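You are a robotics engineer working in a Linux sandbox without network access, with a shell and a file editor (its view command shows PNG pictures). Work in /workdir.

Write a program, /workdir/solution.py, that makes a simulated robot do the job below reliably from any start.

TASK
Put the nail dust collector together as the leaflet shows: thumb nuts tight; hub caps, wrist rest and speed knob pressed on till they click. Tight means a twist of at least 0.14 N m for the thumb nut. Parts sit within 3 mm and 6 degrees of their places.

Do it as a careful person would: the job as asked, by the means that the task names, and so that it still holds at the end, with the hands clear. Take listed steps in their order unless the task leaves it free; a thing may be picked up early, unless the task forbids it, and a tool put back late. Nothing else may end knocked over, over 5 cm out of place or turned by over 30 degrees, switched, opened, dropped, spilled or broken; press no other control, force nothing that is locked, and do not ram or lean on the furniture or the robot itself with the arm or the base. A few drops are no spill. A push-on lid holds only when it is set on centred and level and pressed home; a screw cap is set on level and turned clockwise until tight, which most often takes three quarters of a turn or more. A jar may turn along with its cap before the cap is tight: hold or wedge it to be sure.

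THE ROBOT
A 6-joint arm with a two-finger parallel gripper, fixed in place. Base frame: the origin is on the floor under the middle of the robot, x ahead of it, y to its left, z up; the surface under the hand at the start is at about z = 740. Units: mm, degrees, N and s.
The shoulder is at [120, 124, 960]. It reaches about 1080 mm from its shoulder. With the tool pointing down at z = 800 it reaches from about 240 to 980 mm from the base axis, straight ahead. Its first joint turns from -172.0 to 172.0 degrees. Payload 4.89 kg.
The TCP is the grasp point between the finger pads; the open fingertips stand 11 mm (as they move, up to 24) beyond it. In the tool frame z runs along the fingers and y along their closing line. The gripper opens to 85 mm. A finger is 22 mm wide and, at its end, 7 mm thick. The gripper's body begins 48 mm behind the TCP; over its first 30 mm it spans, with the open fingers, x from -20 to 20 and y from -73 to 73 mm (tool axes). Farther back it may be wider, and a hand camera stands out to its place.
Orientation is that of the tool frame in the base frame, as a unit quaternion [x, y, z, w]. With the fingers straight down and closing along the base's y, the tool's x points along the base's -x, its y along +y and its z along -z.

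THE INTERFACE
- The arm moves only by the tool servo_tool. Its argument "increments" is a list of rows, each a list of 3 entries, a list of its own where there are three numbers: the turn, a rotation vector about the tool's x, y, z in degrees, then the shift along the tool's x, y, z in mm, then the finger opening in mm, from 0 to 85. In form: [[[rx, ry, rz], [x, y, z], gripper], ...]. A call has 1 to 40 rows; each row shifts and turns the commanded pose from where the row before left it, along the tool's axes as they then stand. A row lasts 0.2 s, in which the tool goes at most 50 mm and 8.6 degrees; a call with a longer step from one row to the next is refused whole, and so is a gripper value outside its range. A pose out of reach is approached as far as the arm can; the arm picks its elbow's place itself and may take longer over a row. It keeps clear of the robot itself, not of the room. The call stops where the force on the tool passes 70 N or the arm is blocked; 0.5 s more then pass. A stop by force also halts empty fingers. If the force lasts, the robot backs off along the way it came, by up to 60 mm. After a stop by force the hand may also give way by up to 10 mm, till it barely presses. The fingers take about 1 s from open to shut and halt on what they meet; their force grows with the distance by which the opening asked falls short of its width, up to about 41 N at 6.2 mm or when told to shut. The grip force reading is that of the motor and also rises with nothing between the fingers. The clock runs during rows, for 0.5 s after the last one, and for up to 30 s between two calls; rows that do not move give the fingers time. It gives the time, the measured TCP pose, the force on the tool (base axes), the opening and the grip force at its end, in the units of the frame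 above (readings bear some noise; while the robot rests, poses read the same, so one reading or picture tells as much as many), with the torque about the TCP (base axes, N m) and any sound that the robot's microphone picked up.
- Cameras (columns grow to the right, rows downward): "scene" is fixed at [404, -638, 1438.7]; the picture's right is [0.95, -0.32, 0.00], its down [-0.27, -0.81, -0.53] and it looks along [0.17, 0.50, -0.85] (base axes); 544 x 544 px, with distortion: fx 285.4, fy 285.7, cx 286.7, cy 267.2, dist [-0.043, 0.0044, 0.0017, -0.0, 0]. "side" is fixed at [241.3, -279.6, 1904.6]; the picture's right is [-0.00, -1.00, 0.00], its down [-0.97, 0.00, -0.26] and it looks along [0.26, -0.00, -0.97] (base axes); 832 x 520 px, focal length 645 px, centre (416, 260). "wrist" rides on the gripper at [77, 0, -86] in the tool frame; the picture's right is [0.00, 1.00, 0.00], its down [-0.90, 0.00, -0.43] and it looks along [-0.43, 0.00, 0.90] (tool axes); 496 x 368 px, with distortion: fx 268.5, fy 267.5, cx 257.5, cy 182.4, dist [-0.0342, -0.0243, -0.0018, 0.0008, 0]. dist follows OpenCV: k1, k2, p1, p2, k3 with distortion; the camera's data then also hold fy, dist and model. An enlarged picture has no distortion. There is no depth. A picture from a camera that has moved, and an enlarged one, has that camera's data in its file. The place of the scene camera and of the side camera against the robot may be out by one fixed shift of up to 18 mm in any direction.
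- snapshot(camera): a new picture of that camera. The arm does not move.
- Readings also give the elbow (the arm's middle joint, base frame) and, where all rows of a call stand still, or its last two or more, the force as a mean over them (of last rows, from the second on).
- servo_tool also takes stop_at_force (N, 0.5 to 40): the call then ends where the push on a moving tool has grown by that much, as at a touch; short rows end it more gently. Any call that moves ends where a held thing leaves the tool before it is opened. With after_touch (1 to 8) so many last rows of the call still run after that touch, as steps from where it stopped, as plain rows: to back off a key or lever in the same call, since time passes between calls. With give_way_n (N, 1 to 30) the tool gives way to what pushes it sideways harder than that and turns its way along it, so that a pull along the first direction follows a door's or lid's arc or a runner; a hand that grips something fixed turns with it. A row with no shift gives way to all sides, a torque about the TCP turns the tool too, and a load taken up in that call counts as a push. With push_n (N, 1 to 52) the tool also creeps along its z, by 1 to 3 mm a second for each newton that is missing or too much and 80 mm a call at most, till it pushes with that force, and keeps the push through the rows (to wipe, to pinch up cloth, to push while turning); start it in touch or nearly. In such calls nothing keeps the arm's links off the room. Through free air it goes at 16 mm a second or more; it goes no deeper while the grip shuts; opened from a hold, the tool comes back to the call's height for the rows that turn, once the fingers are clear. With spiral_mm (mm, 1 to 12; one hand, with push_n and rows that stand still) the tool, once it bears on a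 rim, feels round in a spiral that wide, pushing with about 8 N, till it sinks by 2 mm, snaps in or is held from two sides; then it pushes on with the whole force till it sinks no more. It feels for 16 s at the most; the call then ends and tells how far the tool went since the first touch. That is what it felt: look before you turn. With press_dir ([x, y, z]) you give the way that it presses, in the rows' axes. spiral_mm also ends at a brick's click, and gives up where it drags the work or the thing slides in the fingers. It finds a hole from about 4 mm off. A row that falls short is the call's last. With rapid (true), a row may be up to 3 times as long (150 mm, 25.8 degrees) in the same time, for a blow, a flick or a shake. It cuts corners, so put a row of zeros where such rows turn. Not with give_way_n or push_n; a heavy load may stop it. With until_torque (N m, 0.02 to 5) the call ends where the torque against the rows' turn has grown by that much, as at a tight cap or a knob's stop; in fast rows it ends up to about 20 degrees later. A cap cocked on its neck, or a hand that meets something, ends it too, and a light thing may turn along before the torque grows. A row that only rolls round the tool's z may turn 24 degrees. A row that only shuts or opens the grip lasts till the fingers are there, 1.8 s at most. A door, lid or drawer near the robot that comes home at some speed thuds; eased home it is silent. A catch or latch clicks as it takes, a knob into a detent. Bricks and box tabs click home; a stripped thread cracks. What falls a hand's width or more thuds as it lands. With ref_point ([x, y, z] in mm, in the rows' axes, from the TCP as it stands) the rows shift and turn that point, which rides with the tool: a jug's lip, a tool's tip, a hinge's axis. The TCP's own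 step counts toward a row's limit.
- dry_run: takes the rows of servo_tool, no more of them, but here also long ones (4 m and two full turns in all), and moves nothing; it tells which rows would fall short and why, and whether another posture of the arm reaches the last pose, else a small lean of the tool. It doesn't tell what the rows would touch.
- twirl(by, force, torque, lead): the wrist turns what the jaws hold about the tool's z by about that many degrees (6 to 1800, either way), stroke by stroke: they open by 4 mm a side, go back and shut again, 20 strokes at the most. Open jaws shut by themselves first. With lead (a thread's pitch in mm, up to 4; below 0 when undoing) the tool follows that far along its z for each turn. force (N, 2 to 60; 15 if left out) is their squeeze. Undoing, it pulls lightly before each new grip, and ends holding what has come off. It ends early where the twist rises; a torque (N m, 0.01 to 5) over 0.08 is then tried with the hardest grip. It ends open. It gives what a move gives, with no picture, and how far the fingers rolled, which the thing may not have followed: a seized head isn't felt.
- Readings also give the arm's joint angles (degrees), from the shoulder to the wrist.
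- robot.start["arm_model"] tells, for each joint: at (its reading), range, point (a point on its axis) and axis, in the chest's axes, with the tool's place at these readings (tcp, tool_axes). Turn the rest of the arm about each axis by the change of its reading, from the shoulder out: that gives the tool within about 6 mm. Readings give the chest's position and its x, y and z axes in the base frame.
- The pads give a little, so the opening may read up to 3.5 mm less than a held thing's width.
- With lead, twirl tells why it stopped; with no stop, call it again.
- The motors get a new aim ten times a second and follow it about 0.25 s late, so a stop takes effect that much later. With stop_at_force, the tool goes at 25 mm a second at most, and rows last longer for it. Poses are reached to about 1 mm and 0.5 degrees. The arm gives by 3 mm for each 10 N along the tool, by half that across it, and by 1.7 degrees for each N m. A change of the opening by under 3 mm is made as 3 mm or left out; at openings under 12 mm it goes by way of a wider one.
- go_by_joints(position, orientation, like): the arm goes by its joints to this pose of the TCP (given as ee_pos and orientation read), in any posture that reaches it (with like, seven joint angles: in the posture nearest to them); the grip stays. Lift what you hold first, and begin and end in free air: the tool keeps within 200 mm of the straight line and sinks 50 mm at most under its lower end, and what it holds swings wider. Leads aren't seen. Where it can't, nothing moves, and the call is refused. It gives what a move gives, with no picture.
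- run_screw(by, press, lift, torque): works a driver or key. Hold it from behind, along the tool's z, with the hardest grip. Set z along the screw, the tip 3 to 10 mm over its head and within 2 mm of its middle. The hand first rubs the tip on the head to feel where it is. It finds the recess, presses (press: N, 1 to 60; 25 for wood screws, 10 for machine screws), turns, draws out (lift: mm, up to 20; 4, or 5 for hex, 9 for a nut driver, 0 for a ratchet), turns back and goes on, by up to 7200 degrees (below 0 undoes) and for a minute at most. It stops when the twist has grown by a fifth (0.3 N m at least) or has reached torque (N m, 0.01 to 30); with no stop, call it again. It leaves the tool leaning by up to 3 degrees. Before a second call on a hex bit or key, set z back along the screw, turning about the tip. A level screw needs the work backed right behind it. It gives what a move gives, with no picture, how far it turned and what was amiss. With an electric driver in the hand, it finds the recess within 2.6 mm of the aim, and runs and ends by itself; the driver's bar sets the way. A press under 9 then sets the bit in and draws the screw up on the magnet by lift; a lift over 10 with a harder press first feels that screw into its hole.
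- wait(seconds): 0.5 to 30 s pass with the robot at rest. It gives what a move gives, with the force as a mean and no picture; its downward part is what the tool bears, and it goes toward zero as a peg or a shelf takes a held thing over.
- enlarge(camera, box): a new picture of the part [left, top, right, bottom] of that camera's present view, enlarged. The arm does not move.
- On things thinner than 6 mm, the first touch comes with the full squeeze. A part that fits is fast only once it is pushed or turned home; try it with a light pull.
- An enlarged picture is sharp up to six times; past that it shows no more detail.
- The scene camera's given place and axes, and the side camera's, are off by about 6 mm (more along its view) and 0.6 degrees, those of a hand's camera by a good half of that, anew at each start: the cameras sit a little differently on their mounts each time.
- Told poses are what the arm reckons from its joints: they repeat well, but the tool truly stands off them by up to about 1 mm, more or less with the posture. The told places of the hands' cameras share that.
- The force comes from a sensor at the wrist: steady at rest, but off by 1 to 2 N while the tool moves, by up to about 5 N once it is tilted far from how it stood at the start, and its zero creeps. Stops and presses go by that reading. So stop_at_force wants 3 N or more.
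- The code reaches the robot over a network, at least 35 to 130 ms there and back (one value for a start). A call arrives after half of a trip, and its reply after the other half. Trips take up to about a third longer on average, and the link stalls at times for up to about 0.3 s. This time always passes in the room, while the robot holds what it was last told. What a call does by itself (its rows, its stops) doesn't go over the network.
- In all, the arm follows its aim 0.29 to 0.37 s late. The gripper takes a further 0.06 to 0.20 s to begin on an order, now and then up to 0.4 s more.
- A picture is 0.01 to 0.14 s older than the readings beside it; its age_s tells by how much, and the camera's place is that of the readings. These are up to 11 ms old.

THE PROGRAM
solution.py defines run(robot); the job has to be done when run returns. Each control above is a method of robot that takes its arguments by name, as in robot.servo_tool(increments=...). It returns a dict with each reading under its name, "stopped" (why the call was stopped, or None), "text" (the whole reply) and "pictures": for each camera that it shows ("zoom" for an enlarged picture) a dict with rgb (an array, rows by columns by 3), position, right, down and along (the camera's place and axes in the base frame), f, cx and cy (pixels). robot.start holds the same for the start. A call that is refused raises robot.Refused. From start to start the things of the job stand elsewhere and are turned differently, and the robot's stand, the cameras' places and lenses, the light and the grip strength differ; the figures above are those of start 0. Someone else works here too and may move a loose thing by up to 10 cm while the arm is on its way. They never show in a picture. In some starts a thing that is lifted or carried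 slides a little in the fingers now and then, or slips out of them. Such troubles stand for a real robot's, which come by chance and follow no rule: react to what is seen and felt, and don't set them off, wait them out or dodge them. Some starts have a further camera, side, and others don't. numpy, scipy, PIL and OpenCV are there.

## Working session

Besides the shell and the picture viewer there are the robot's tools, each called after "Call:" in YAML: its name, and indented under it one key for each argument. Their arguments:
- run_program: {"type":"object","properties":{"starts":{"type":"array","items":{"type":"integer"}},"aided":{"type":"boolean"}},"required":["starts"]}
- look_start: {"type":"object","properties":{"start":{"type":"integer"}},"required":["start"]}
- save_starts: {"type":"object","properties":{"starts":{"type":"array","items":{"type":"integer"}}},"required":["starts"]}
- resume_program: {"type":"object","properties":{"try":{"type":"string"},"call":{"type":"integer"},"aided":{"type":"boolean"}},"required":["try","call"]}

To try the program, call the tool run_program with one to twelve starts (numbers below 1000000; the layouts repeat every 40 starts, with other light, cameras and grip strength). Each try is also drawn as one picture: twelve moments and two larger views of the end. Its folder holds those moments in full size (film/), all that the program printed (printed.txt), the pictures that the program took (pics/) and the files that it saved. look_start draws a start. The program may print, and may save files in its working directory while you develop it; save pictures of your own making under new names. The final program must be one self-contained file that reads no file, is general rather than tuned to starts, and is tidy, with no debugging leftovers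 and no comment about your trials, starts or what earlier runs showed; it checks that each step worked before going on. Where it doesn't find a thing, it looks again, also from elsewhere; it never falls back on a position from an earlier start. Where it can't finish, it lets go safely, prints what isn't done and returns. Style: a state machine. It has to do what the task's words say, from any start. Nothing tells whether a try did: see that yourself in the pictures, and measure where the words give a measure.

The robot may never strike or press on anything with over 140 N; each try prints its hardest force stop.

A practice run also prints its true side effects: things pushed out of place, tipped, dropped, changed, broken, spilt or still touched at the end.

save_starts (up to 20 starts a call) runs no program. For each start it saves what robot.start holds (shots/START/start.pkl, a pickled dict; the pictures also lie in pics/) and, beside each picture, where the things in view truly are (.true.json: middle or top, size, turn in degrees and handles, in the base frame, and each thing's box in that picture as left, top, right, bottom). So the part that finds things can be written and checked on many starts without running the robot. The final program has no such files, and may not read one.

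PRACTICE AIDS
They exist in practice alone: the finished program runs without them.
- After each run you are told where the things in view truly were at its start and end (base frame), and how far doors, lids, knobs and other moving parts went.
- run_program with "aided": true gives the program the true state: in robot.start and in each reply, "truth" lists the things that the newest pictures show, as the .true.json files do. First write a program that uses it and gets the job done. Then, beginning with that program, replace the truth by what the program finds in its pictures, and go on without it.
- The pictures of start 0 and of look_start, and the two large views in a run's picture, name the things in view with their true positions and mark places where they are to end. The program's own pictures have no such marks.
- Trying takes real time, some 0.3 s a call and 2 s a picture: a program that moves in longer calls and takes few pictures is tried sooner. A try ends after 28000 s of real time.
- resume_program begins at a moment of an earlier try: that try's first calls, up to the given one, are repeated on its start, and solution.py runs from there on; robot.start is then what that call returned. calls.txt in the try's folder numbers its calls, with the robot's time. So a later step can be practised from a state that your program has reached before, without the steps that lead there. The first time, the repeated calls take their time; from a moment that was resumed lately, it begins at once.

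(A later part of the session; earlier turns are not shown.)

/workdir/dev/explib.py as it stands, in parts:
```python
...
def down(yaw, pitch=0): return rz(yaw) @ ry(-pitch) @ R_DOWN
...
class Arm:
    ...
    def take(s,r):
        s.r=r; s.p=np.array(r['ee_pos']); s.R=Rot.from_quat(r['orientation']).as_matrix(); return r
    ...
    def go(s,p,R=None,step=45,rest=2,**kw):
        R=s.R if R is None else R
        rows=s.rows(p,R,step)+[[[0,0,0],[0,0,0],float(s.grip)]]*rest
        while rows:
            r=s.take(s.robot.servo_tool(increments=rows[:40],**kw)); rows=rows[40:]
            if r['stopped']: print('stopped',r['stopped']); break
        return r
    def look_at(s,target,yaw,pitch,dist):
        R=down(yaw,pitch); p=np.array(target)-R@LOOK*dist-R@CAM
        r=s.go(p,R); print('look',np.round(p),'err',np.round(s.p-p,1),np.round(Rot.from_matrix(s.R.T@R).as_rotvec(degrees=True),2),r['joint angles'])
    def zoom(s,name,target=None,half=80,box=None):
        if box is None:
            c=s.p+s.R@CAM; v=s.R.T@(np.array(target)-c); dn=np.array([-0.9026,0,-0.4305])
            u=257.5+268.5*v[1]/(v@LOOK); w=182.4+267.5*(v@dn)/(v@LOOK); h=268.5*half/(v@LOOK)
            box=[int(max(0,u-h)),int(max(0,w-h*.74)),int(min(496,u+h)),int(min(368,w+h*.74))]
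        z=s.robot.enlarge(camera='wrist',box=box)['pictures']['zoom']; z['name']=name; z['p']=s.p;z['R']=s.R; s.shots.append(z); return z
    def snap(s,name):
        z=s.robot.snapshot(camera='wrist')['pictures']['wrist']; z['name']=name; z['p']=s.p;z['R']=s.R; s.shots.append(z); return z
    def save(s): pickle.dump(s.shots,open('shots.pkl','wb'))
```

```bash
cd /workdir; ls runs/*; cat runs/004*/printed.txt
```

```text
runs/003_start2:
calls.txt
film
film.png
pics
printed.txt
solution.py

runs/004_start2:
calls.txt
film
film.png
pics
printed.txt
shots.pkl
solution.py
look [ 781. -355. 1025.] err [ 0.2  0.4 -0.9] [-0.11 -0.18  0.02] [-40.5, 32.8, 0.0, 73.2, 125.4, 74.3, -37.8]
look [ 685. -321.  990.] err [ 0.2  0.3 -0. ] [-0.05  0.09  0.1 ] [-35.1, 46.3, 0.0, 44.5, 67.3, 98.8, -19.5]
look [ 511. -278.  935.] err [-0.1 -0.2  0.6] [ 0.18 -0.24  0.2 ] [-53.8, 3.7, 0.0, 128.3, 151.5, 74.3, -37.3]
look [ 504. -332.  957.] err [-0.3  0.2 -0.8] [ 0.21 -0.15  0.15] [-44.7, 20.5, 0.0, 91.7, 97.6, 103.8, -42.9]
look [ 335. -332.  964.] err [0.7 0.6 1.1] [-0.23 -0.42  0.04] [-80.0, -11.3, 0.0, 130.3, 122.8, 70.7, -79.5]
look [ 645. -554.  940.] err [-0.5 -0.8 -0.9] [ 0.13 -0.15 -0.09] [-48.6, 60.5, 0.0, 26.3, 73.0, 104.9, -46.6]
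look [ 476. -554.  947.] err [ 0.2 -0.1 -0.1] [-0.07  0.15  0.25] [-71.0, 25.8, 0.0, 91.7, 124.4, 71.1, -70.0]
look [ 468. -391.  939.] err [-0.1 -0.2 -0.3] [-0.13 -0.28  0.09] [-50.8, 22.2, 0.0, 92.6, 101.8, 105.7, -49.0]
look [ 299. -391.  946.] err [-0.1  0.8 -0.7] [-0.04  0.15 -0.23] [-86.9, -4.1, 0.0, 127.2, 124.2, 69.8, -86.4]
look [ 519. -189.  937.] err [0.2 1.  0.8] [0.07 0.19 0.25] [-32.7, 15.1, 0.0, 101.5, 99.7, 100.5, -31.3]
look [ 350. -189.  944.] err [-0.   0.7 -0.1] [-0.11 -0.08  0.02] [-70.8, -28.9, 0.0, 145.1, 123.0, 71.2, -69.7]
look [ 764. -368.  931.] err [-0.6  0.7 -1.6] [ 0.    0.11 -0.23] [-37.3, 44.9, 0.0, 58.3, 103.3, 90.0, -37.2]
look [ 661. -368.  944.] err [-0.1  0.8  0.8] [ 0.11 -0.3  -0.02] [-47.5, 25.7, 0.0, 94.0, 133.2, 75.5, -45.8]
look [521. -77. 958.] err [ 0.5 -0.2  0.9] [ 0.   -0.04  0.  ] [-22.2, 10.9, 0.0, 103.0, 95.2, 97.4, -20.9]
look [352. -77. 965.] err [ 0.5  0.6 -0.8] [-0.38  0.15 -0.17] [-56.7, -45.4, 0.0, 148.3, 114.5, 73.5, -54.7]
look [616. -45. 942.] err [-0.1  1.  -0.5] [-0.02 -0.15  0.11] [-16.0, 23.5, 0.0, 88.6, 92.7, 95.5, -15.1]
look [447. -45. 949.] err [ 0.3 -0.2  0.3] [ 0.04 -0.19  0.23] [-34.2, -20.5, 0.0, 142.8, 138.9, 79.0, -32.8]
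look [662. -18. 993.] err [ 0.3 -0.7  0.4] [-0.23  0.11  0.  ] [-14.6, 16.2, 0.0, 93.6, 109.9, 90.2, -14.5]
look [ 551.  -18. 1000.] err [-0.   0.5 -0.7] [-0.09  0.28  0.13] [-21.6, -7.3, 0.0, 126.0, 137.6, 82.7, -20.5]
look [ 760. -607.  933.] err [-10.9  30.1   0.7] [ 0.11  0.34 -0.11] [-48.6, 74.2, 0.0, 1.1, 75.4, 89.7, -48.5]
look [ 657. -607.  946.] err [ 1.4 -0.5 -0.4] [ 0.11  0.15 -0.02] [-59.4, 46.4, 0.0, 58.2, 115.1, 72.8, -57.8]
```

```bash
cd /workdir; cat > dev/mont.py <<'E'
import cv2,numpy as np
def mont(ims,cols,out,labels=None,scale=1):
    h=max(i.shape[0] for i in ims); w=max(i.shape[1] for i in ims)
    T=[]
    for k,i in enumerate(ims):
        t=np.zeros((h,w,3),np.uint8); 
        if i.ndim==2: i=np.dstack([i]*3)
        t[:i.shape[0],:i.shape[1]]=i[:,:,::-1]
        if labels: cv2.putText(t,str(labels[k]),(3,14),0,0.5,(0,255,255),1)
        T.append(t)
    while len(T)%cols: T.append(np.zeros((h,w,3),np.uint8))
    M=np.vstack([np.hstack(T[i:i+cols]) for i in range(0,len(T),cols)])
    if scale!=1: M=cv2.resize(M,None,fx=scale,fy=scale,interpolation=cv2.INTER_AREA if scale<1 else cv2.INTER_CUBIC)
    cv2.imwrite(out,M)
E
python3 - <<'E'
import sys; sys.path.insert(0,'dev')
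from mont import *; import pickle
S=pickle.load(open('runs/004_start2/shots.pkl','rb'))
L=[s for s in S if s['name'].startswith('leaf')]
mont([s['rgb'][::-1,::-1] for s in L[1:][::-1]],4,'tmp/a.png')
L=[s for s in S if not s['name'].startswith('leaf')]
mont([s['rgb'][::-1,::-1] for s in L[:12]],4,'tmp/b.png')
mont([s['rgb'][::-1,::-1] for s in L[12:]],4,'tmp/c.png')
E
```

```text
(no output)
```

View /workdir/tmp/a.png

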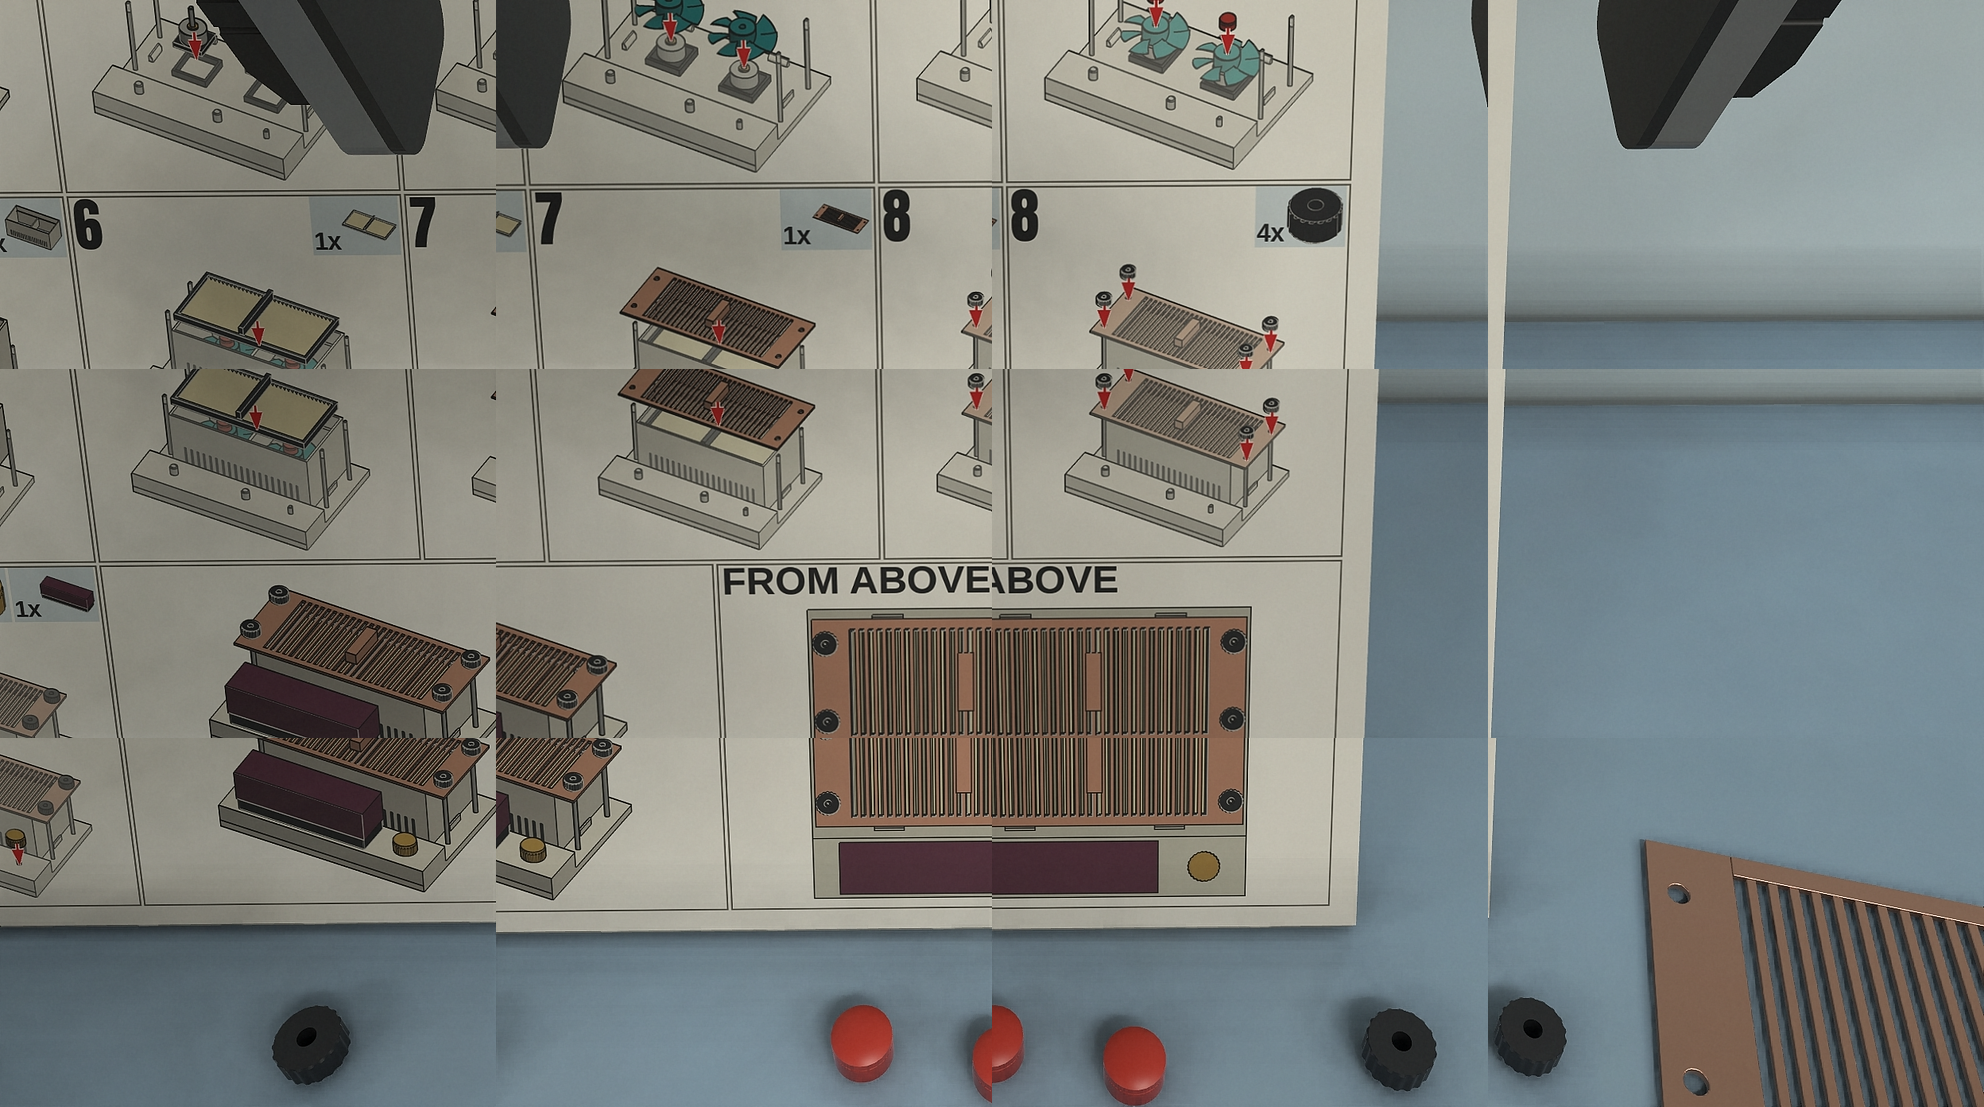

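View /workdir/tmp/b.png

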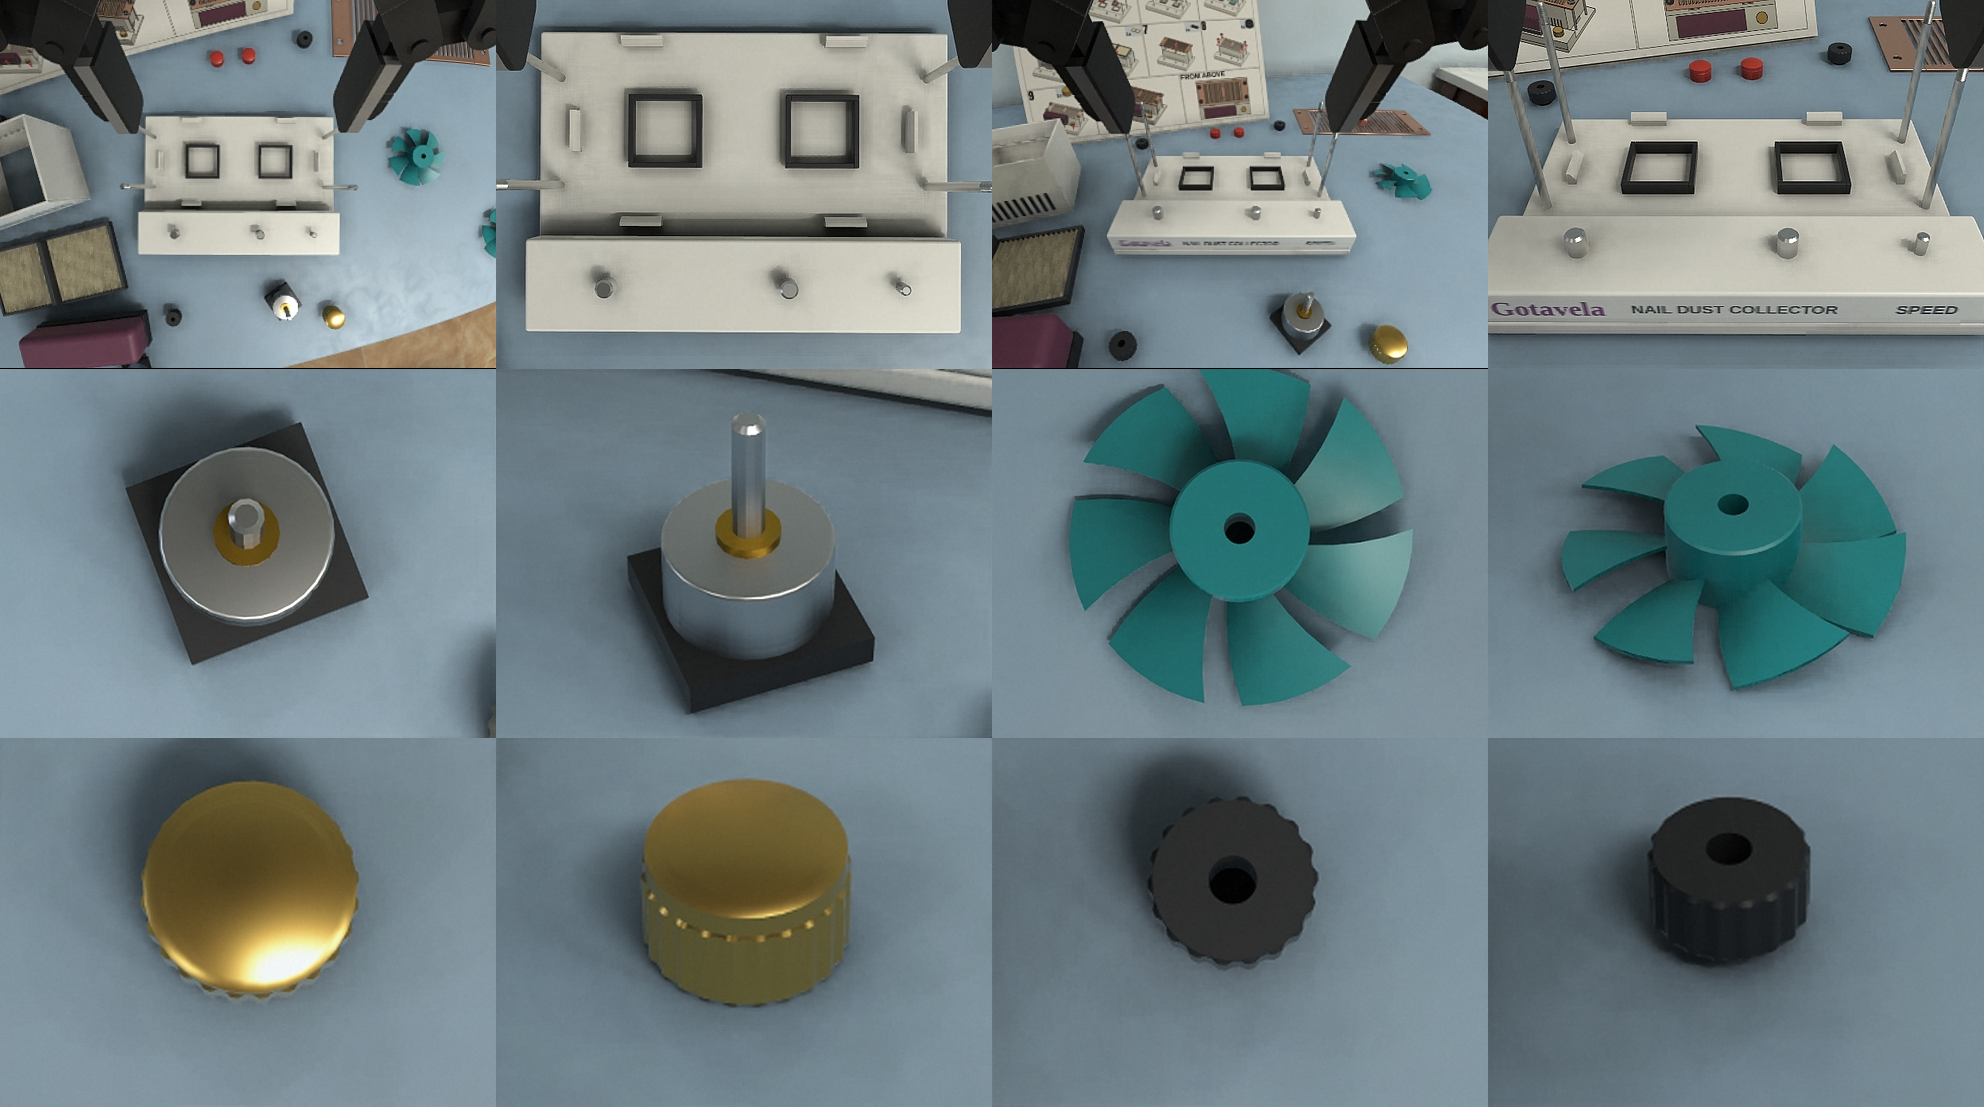

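View /workdir/tmp/c.png

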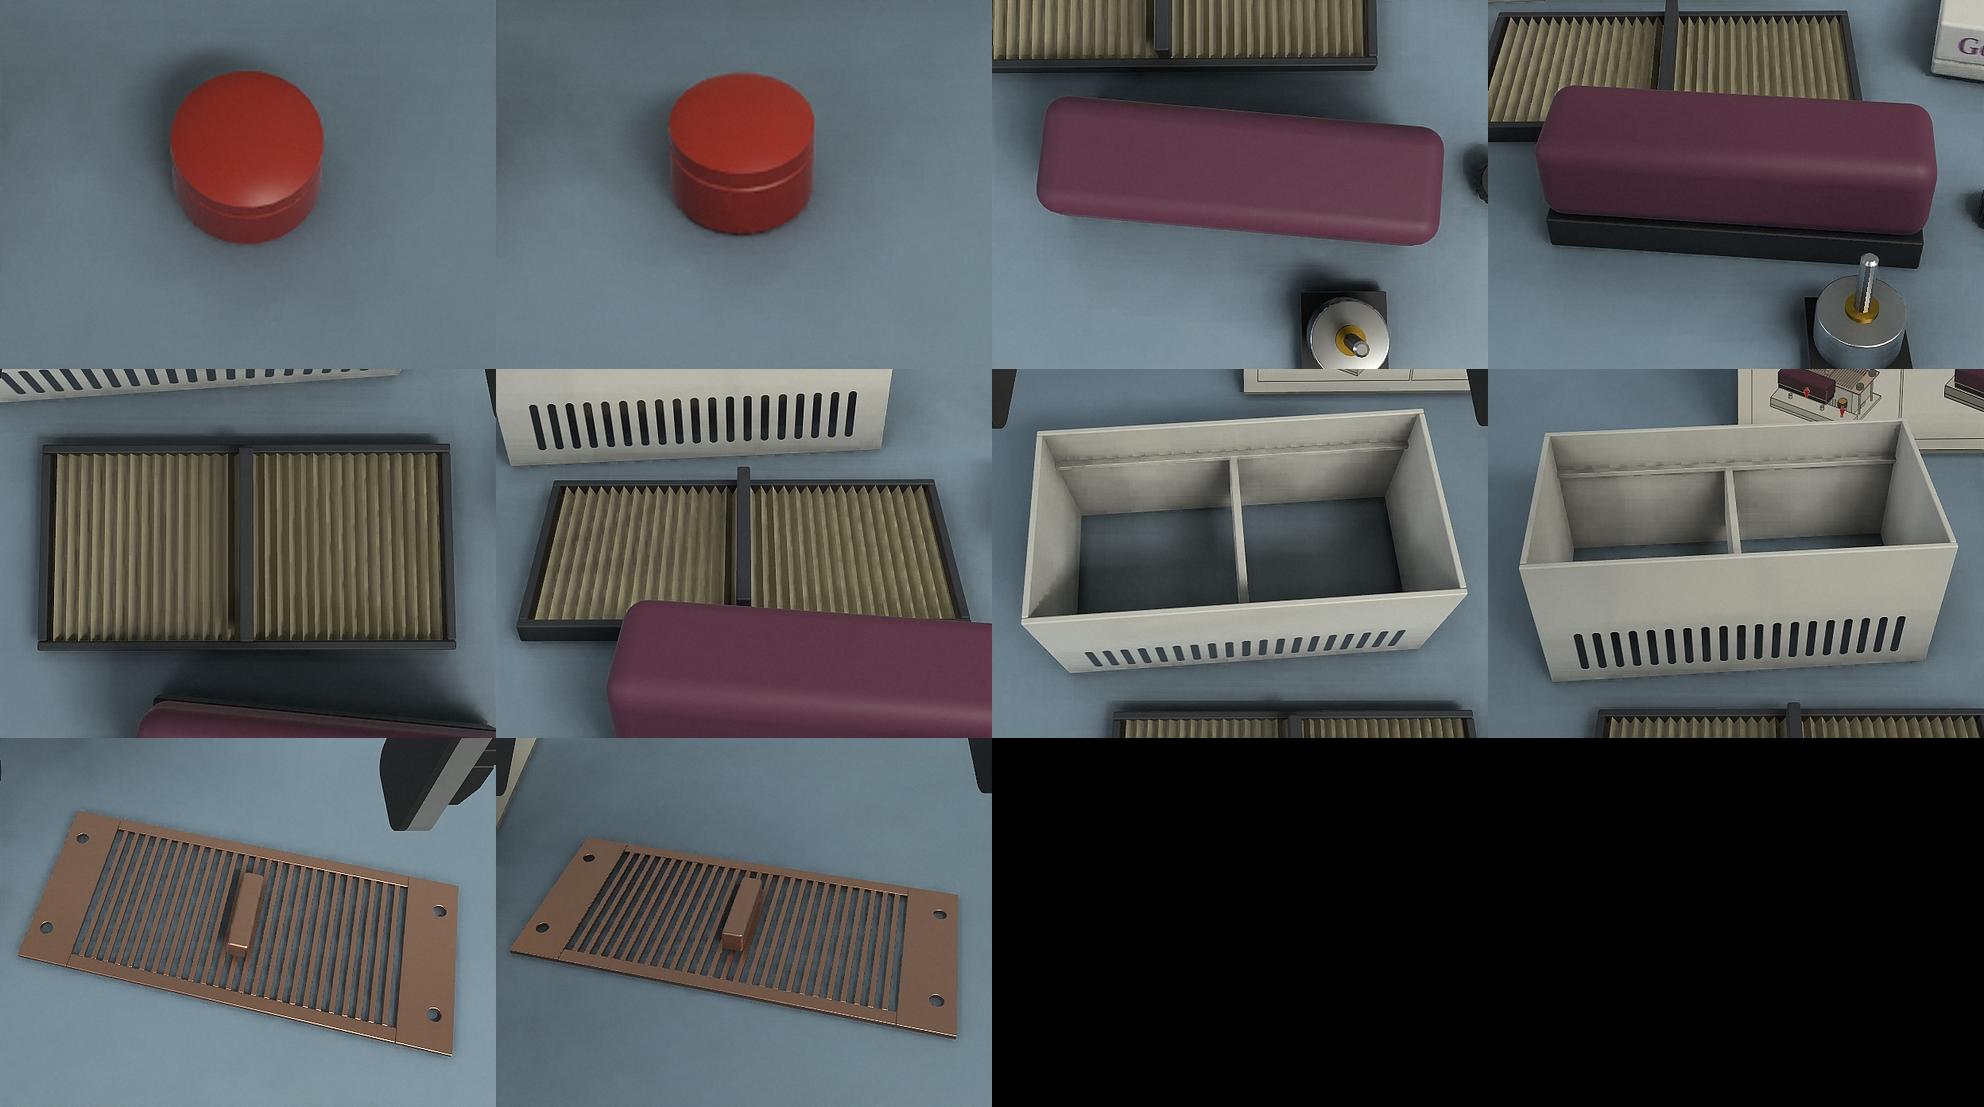

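```bash
cd /workdir; cat > dev/truth.py <<'E'
import json,glob
def truth(s):
    th={}
    for f in glob.glob(f'/workdir/shots/{s}/pics/*.true.json'):
        for t in json.load(open(f))['things']:
            th[(t['name'],tuple(t['centre']))]=t
    return list(th.values())
E
python3 - <<'E'
import sys; sys.path.insert(0,'dev')
from truth import *; import numpy as np,pickle
for s in range(40):
    d=pickle.load(open(f'shots/{s}/start.pkl','rb'))
    o=[]
    for t in truth(s):
        x,y,_=t['centre']; r=np.hypot(x-60,y); az=np.degrees(np.arctan2(y,x-60))
        if r>900: o.append('%s r%d'%(t['name'],r)+(' (%d,%d) handle-vs-radial %d'%(x,y,(t['yaw']+90-az+90)%180-90) if t['name']=='grille' else ''))
    print(s,d['arm_model']['point'][0],[round(a) for a in d['joint angles']],o)
print(d['arm_model'])
E
```

```text
0 [60.0, 0.0, 0.0] [-26, -14, 0, 122, 108, 90, -26] ['grille r974 (784,-652) handle-vs-radial 87', 'thumb nut r915']
1 [60.0, 0.0, 0.0] [-52, -2, 0, 101, 99, 90, -52] ['thumb nut r930']
2 [60.0, 0.0, 0.0] [-57, 4, 0, 103, 106, 90, -57] ['grille r966 (812,-607) handle-vs-radial 24']
3 [60.0, 0.0, 0.0] [-96, -4, 0, 109, 105, 90, -96] ['grille r1007 (679,-795) handle-vs-radial -4']
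4 [60.0, 0.0, 0.0] [-34, -1, 0, 110, 109, 90, -34] ['grille r963 (792,-627) handle-vs-radial 33']
5 [60.0, 0.0, 0.0] [-80, -5, 0, 107, 102, 90, -80] ['grille r970 (744,-688) handle-vs-radial 50']
6 [60.0, 0.0, 0.0] [-54, 0, 0, 113, 112, 90, -54] ['fan rotor r920', 'grille r1010 (791,-698) handle-vs-radial 41']
7 [60.0, 0.0, 0.0] [-91, 8, 0, 91, 99, 90, -91] []
8 [60.0, 0.0, 0.0] [-70, 8, 0, 90, 98, 90, -70] ['grille r1022 (696,-801) handle-vs-radial 41', 'speed knob r988']
9 [60.0, 0.0, 0.0] [15, 11, 0, 91, 102, 90, 15] ['fan rotor r904', 'grille r1029 (872,-633) handle-vs-radial 2', 'thumb nut r913']
10 [60.0, 0.0, 0.0] [-86, 10, 0, 92, 102, 90, -86] ['grille r1009 (691,-788) handle-vs-radial 64', 'hub cap r927', 'thumb nut r1050']
11 [60.0, 0.0, 0.0] [-18, -1, 0, 108, 107, 90, -18] ['grille r1016 (820,-675) handle-vs-radial -29']
12 [60.0, 0.0, 0.0] [-25, 0, 0, 100, 100, 90, -25] []
13 [60.0, 0.0, 0.0] [-22, 0, 0, 103, 103, 90, -22] ['fan rotor r925', 'grille r993 (855,-595) handle-vs-radial 56', 'thumb nut r971', 'thumb nut r900']
14 [60.0, 0.0, 0.0] [-31, 2, 0, 100, 102, 90, -31] ['grille r1028 (768,-746) handle-vs-radial -55']
15 [60.0, 0.0, 0.0] [-88, 6, 0, 95, 100, 90, -88] []
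16 [60.0, 0.0, 0.0] [-56, 7, 0, 105, 112, 90, -56] ['fan rotor r917', 'grille r998 (745,-726) handle-vs-radial 38', 'thumb nut r920']
17 [60.0, 0.0, 0.0] [-23, -8, 0, 119, 110, 90, -23] ['fan rotor r941', 'grille r1064 (811,-755) handle-vs-radial -43']
18 [60.0, 0.0, 0.0] [-34, 2, 0, 104, 106, 90, -34] ['fan rotor r911', 'grille r1013 (813,-678) handle-vs-radial -69']
19 [60.0, 0.0, 0.0] [-51, 9, 0, 97, 106, 90, -51] ['grille r908 (646,-694) handle-vs-radial 57']
20 [60.0, 0.0, 0.0] [-58, 7, 0, 100, 108, 90, -58] ['fan rotor r957', 'grille r994 (748,-718) handle-vs-radial 46', 'thumb nut r937']
21 [60.0, 0.0, 0.0] [-50, 13, 0, 95, 108, 90, -50] ['fan rotor r951', 'grille r1053 (755,-792) handle-vs-radial -70', 'speed knob r934']
22 [60.0, 0.0, 0.0] [-6, -1, 0, 105, 104, 90, -6] ['grille r939 (687,-700) handle-vs-radial 48', 'hub cap r913', 'thumb nut r1007', 'thumb nut r920']
23 [60.0, 0.0, 0.0] [-56, 14, 0, 95, 109, 90, -56] ['fan rotor r910', 'grille r1064 (848,-716) handle-vs-radial -73', 'thumb nut r989']
24 [60.0, 0.0, 0.0] [-46, 1, 0, 111, 112, 90, -46] ['fan motor r911', 'grille r961 (792,-624) handle-vs-radial 46', 'hub cap r906', 'thumb nut r1032']
25 [60.0, 0.0, 0.0] [-66, -8, 0, 117, 109, 90, -66] ['grille r959 (846,-550) handle-vs-radial 34', 'thumb nut r924', 'thumb nut r947']
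26 [60.0, 0.0, 0.0] [7, 1, 0, 103, 104, 90, 7] ['fan rotor r968', 'grille r1055 (895,-645) handle-vs-radial 46']
27 [60.0, 0.0, 0.0] [-68, -13, 0, 114, 102, 90, -68] ['grille r1022 (838,-663) handle-vs-radial 50', 'thumb nut r903', 'speed knob r900']
28 [60.0, 0.0, 0.0] [-42, 9, 0, 90, 99, 90, -42] ['grille r972 (719,-715) handle-vs-radial 36']
29 [60.0, 0.0, 0.0] [-88, 2, 0, 110, 112, 90, -88] ['fan rotor r961', 'grille r1050 (773,-771) handle-vs-radial 49', 'thumb nut r937', 'thumb nut r1039']
30 [60.0, 0.0, 0.0] [-46, 4, 0, 105, 108, 90, -46] ['fan rotor r924', 'grille r1030 (862,-647) handle-vs-radial -29', 'thumb nut r919']
31 [60.0, 0.0, 0.0] [-5, 4, 0, 94, 98, 90, -5] ['grille r904 (650,-686) handle-vs-radial 58']
32 [60.0, 0.0, 0.0] [-100, 2, 0, 112, 114, 90, -100] ['thumb nut r909']
33 [60.0, 0.0, 0.0] [-51, -8, 0, 119, 111, 90, -51] []
34 [60.0, 0.0, 0.0] [-29, 11, 0, 94, 105, 90, -29] ['grille r924 (687,-680) handle-vs-radial 45', 'thumb nut r969']
35 [60.0, 0.0, 0.0] [-40, -18, 0, 114, 97, 90, -39] ['fan rotor r917', 'grille r974 (687,-746) handle-vs-radial 50']
36 [60.0, 0.0, 0.0] [-95, 4, 0, 100, 105, 90, -95] ['fan rotor r907', 'grille r1063 (908,-642) handle-vs-radial -67']
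37 [60.0, 0.0, 0.0] [-39, 1, 0, 100, 101, 90, -38] ['grille r981 (747,-701) handle-vs-radial -58']
38 [60.0, 0.0, 0.0] [-48, 1, 0, 110, 110, 90, -48] ['grille r1024 (680,-816) handle-vs-radial 72', 'thumb nut r958', 'thumb nut r1051']
39 [60.0, 0.0, 0.0] [-88, -4, 0, 114, 110, 90, -88] ['grille r959 (749,-668) handle-vs-radial -50']
{'at': [-87.95, -3.48, 0.0, 113.61, 110.08, 90.0, -87.94], 'range': [[-170.0, 170.0], [-95.0, 112.0], [0.0, 0.0], [2.0, 164.0], [-66.0, 273.0], [-170.0, 170.0], [-175.0, 175.0]], 'point': [[60.0, 0.0, 0.0], [197.9, 4.9, 0.0], [197.9, 4.9, 0.0], [66.1, 26.0, 424.2], [79.2, -341.8, 289.3], [206.2, -337.3, 289.3], [209.7, -437.1, 189.2]], 'axis': [[0.0, 0.0, 1.0], [0.9994, 0.0358, 0.0], [0.0, 0.0, 0.0], [0.9994, 0.0358, 0.0], [-0.9994, -0.0358, 0.0], [-0.0358, 0.9994, 0.0008], [0.0, 0.0008, -1.0]], 'slides': [False, False, False, False, False, False, False], 'tcp': [209.7, -437.0, 47.2], 'tool_axes': [[-1.0, 0.0002, 0.0], [0.0002, 1.0, 0.0008], [0.0, 0.0008, -1.0]]}
```

View /workdir/tmp/m1.png

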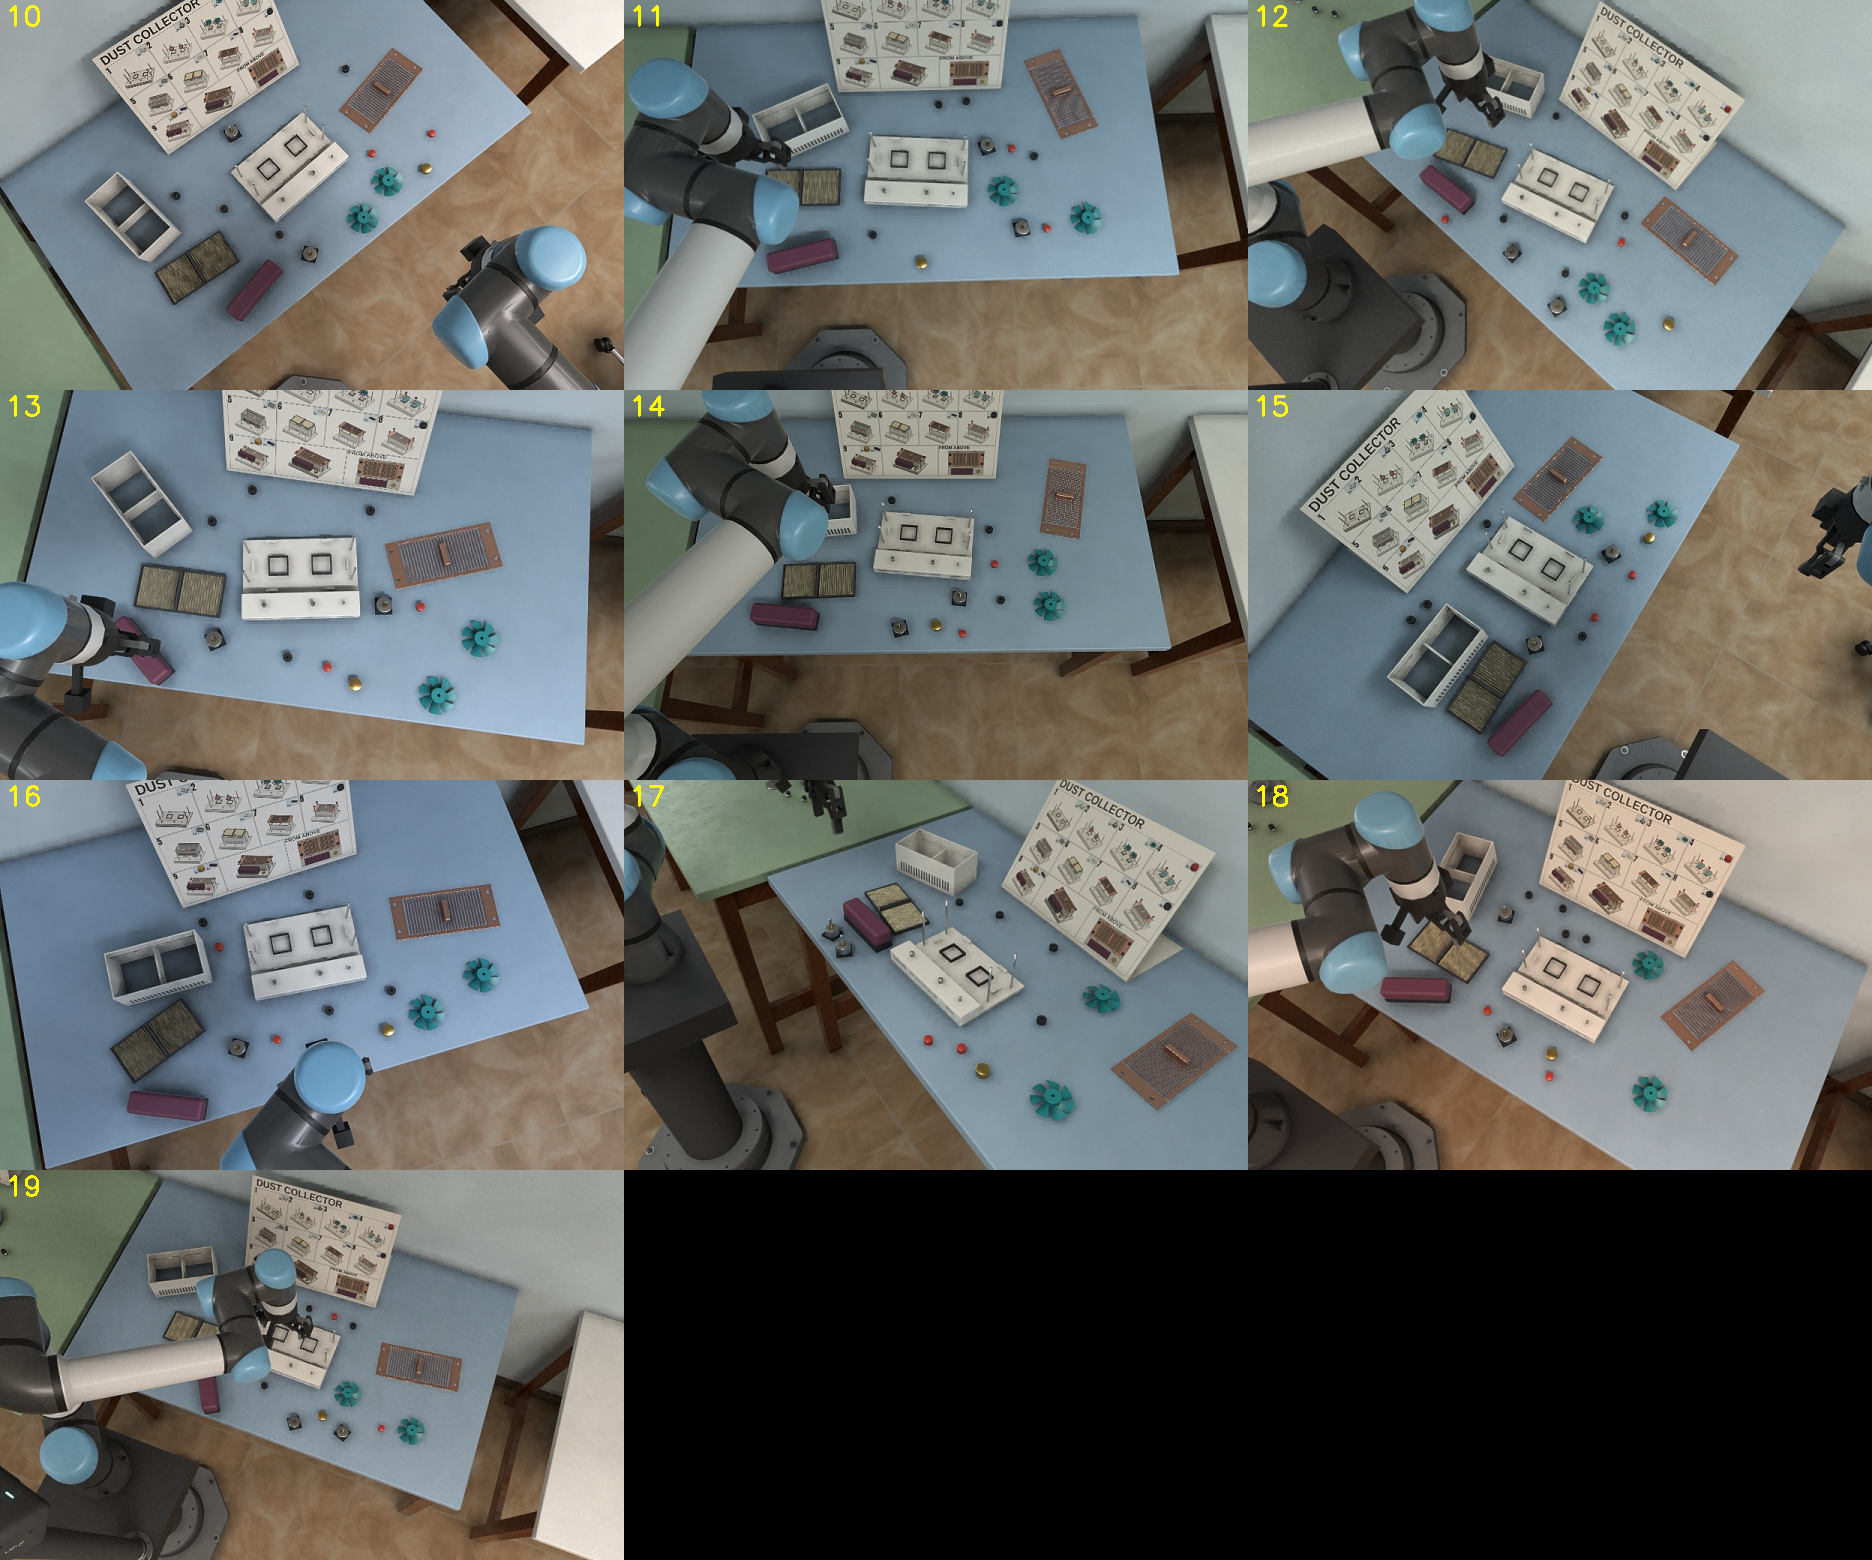

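```bash
cd /workdir; cat > dev/exp2.py <<'E'

def run(robot):
    a=Arm(robot); T=robot.start['truth']
    def th(n): return [np.array(t['centre']) for t in T if t['name']==n]
    Z=[[0,0,0],[0,0,0],85]
    def pr(tag,r): print(tag,r['time'],r['ee_pos'],r['orientation'],r['contact_force'],r['finger_gap'],r['joint angles'])
    pr('go',a.go([560,-300,950],down(0,0),rest=0))
    for i in range(3): pr('zero',a.take(robot.servo_tool(increments=[Z])))
    pr('wait',a.take(robot.wait(seconds=1)))
    for i in range(5): pr('x.3',a.take(robot.servo_tool(increments=[[[0,0,0],[-0.3,0,0],85]])))
    for i in range(5): pr('x-.3',a.take(robot.servo_tool(increments=[[[0,0,0],[0.3,0,0],85],Z])))
    for i in range(4): pr('fix',a.go([560,-300,950],down(0,0),rest=1))
    for i in range(3): pr('z10',a.take(robot.servo_tool(increments=[[[0,0,0],[0,0,5],85]]*2)))
    for i in range(3): pr('z-10',a.take(robot.servo_tool(increments=[[[0,0,0],[0,0,-5],85]]*2)))
    for i in range(3): pr('rz.3',a.take(robot.servo_tool(increments=[[[0,0,0.3],[0,0,0],85]])))
    a.go([560,-300,1000],down(0,0))
    for g in (85,60,40,20,0):
        a.grip=g; pr('grip',a.take(robot.servo_tool(increments=[[[0,0,0],[0,0,0],g]])))
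        a.snap('finger%d'%g); a.shots[-1]['gap']=a.r['finger_gap']
        if g<=40: a.zoom('finger%d'%g,box=[170,170,340,296]); a.shots[-1]['gap']=a.r['finger_gap']
    a.grip=85
    b=th('dust collector base')[0]; c=[b[0],b[1],770]
    for yaw,pitch,d in ((0,0,330),(0,25,330),(-50,10,330),(-90,0,330),(-90,25,330),(-140,0,330),(-175,0,330),(-90,-20,330),(0,-25,330),(45,0,330),(90,0,330),(90,25,330)):
        a.go([a.p[0],a.p[1],1000],down(yaw,0))
        a.look_at(c,yaw,pitch,d); a.zoom('base',c,160)
        for t in ([-80,0,0],[80,0,0]):
            a.zoom('base',np.array(c)+[0,t[0],0],90)
    a.go([a.p[0],a.p[1],1000],down(0,0))
    a.save()
E
cat dev/explib.py dev/exp2.py > solution.py
```

```text
(no output)
```

Call:
run_program:
  starts: [4]
  aided: true

```text
start 4: the program ran to its end; ended at 95 s after 103 calls; force stops 0; side effects: none; picture: runs/005_start4/film.png
truly, at the start (base frame, mm): dust collector base middle [604.0, -260.0, 794.0], turned -90.0 degrees; fan motor middle [377.0, -363.0, 766.0], turned 169.0 degrees; fan rotor middle [611.0, -499.0, 749.0], turned -59.0 degrees; fan motor middle [443.0, -324.0, 766.0], turned 17.0 degrees; fan rotor middle [504.0, -620.0, 749.0], turned -89.0 degrees; fan duct middle [736.0, 54.0, 781.0], turned 94.0 degrees; pleated filter middle [581.0, 49.0, 751.0], turned -64.0 degrees; grille middle [792.0, -627.0, 748.0], turned 83.0 degrees; hub cap middle [789.0, -400.0, 746.0], turned 117.0 degrees; hub cap middle [517.0, -464.0, 746.0], turned 4.0 degrees; thumb nut middle [746.0, -262.0, 746.0], turned -64.0 degrees; thumb nut middle [639.0, -87.0, 746.0], turned 71.0 degrees; thumb nut middle [767.0, -445.0, 746.0], turned 59.0 degrees; thumb nut middle [758.0, -350.0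, 746.0], turned -13.0 degrees; wrist rest middle [402.0, -42.0, 767.0], turned -77.0 degrees; speed knob middle [452.0, -266.0, 748.0], turned 165.0 degrees
truly, at the end (base frame, mm): dust collector base middle [604.0, -260.0, 794.0], turned -90.0 degrees; fan motor middle [377.0, -363.0, 766.0], turned 169.0 degrees; fan rotor middle [611.0, -499.0, 749.0], turned -59.0 degrees; fan motor middle [443.0, -324.0, 766.0], turned 17.0 degrees; fan rotor middle [504.0, -620.0, 749.0], turned -89.0 degrees; fan duct middle [736.0, 54.0, 781.0], turned 94.0 degrees; pleated filter middle [581.0, 49.0, 751.0], turned -64.0 degrees; grille middle [792.0, -627.0, 748.0], turned 83.0 degrees; hub cap middle [789.0, -400.0, 746.0], turned 117.0 degrees; hub cap middle [517.0, -464.0, 746.0], turned 4.0 degrees; thumb nut middle [746.0, -262.0, 746.0], turned -64.0 degrees; thumb nut middle [639.0, -87.0, 746.0], turned 71.0 degrees; thumb nut middle [767.0, -445.0, 746.0], turned 59.0 degrees; thumb nut middle [758.0, -350.0, 746.0], turned -13.0 degrees; wrist rest middle [402.0, -42.0, 767.0], turned -77.0 degrees; speed knob middle [452.0, -266.0, 748.0], turned 165.0 degrees
] [0.4, 0.5, 0.4] 85.2 [-44.2, 16.7, 0.0, 101.5, 118.2, 90.0, -44.2]
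z-10 28.6 [560.3, -300.5, 949.5] [0.0, 1.0, 0.0, 0.0] [0.3, 0.5, 0.1] 85.2 [-44.2, 16.1, 0.0, 100.7, 116.8, 90.0, -44.2]
rz.3 29.6 [560.4, -300.5, 949.5] [0.0, 1.0, 0.0, 0.0] [0.1, 0.3, 0.3] 85.2 [-44.2, 16.1, 0.0, 100.7, 116.8, 90.0, -44.2]
rz.3 30.6 [560.4, -300.5, 949.5] [0.004, 1.0, 0.0, 0.0] [0.8, 0.2, 0.3] 85.2 [-44.2, 16.1, 0.0, 100.7, 116.8, 90.0, -43.7]
rz.3 31.5 [560.4, -300.5, 949.5] [0.009, 1.0, 0.0, 0.0] [0.3, 0.6, -0.4] 85.2 [-44.2, 16.1, 0.0, 100.7, 116.8, 90.0, -43.2]
grip 34.1 [560.3, -299.7, 1000.7] [-0.001, 1.0, 0.0, 0.0] [0.2, 0.1, -0.1] 85.2 [-44.2, 13.3, 0.0, 96.2, 109.5, 90.0, -44.3]
grip 35.5 [560.3, -299.7, 1000.7] [-0.001, 1.0, 0.0, 0.0] [0.3, 0.3, 0.0] 60.4 [-44.2, 13.3, 0.0, 96.2, 109.5, 90.0, -44.3]
grip 37.0 [560.3, -299.7, 1000.8] [-0.001, 1.0, 0.0, 0.0] [0.4, 0.1, 0.0] 40.4 [-44.2, 13.3, 0.0, 96.2, 109.5, 90.0, -44.3]
grip 38.6 [560.3, -299.7, 1000.8] [-0.001, 1.0, 0.0, 0.0] [0.2, 0.3, 0.1] 20.4 [-44.2, 13.3, 0.0, 96.2, 109.5, 90.0, -44.3]
grip 40.1 [560.3, -299.7, 1000.7] [-0.001, 1.0, 0.0, 0.0] [0.4, 0.3, 0.4] 0.0 [-44.2, 13.3, 0.0, 96.2, 109.5, 90.0, -44.3]
look [ 539. -260.  982.] err [-0.  -0.3  0. ] [0.   0.   0.11] [-42.8, 9.3, 0.0, 104.1, 113.4, 90.0, -42.8]
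look [ 455. -260.  935.] err [-0.2  0.7 -0.6] [-0.16 -0.18 -0.2 ] [-61.3, -4.0, 0.0, 134.1, 142.8, 68.5, -58.7]
look [ 539. -183.  967.] err [-0.2  0.3 -0.4] [0.32 0.12 0.34] [-34.9, 2.4, 0.0, 117.6, 129.9, 92.3, 14.6]
look [ 604. -195.  982.] err [ 0.  -0.3 -0.4] [-0.16 -0.    0.08] [-33.1, 13.6, 0.0, 98.7, 112.3, 90.1, 56.8]
look [ 604. -111.  935.] err [ 0.6 -0.4  0.4] [ 0.36  0.08 -0.25] [-15.3, 14.9, 0.0, 110.9, 133.2, 114.0, 73.3]
look [ 654. -218.  982.] err [-0.2  0.3 -0.2] [ 0.11  0.04 -0.01] [-32.4, 20.6, 0.0, 89.5, 110.2, 90.1, 107.6]
look [ 669. -254.  982.] err [ 0.2 -0.1 -0.5] [-0.35  0.1  -0.07] [-34.4, 24.3, 0.0, 84.0, 108.0, 89.9, 140.6]
look [ 604. -271.  991.] err [ 0.  -0.3  0.6] [ 0.09  0.21 -0.07] [-45.0, 22.3, 0.0, 83.9, 92.0, 76.1, 43.3]
look [ 635. -260.  990.] err [-0.2 -0.1  0.1] [-0.05 -0.29  0.22] [-31.6, 33.5, 0.0, 66.6, 78.2, 102.9, -29.3]
look [ 558. -306.  982.] err [0.2 0.9 0.3] [-0.24  0.27  0.03] [-44.9, 14.2, 0.0, 97.9, 112.3, 89.7, -90.0]
look [ 604. -325.  982.] err [ 0.1  0.1 -0.8] [-0.08  0.24 -0.08] [-43.1, 20.9, 0.0, 89.1, 109.8, 89.8, -133.0]
look [ 604. -409.  935.] err [-0.5 -0.3  0.4] [ 0.27 -0.27  0.11] [-53.5, 38.2, 0.0, 67.3, 84.9, 75.8, -146.2]
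```

```bash
cd /workdir; ls runs/
```

```text
003_start2
004_start2
005_start4
```

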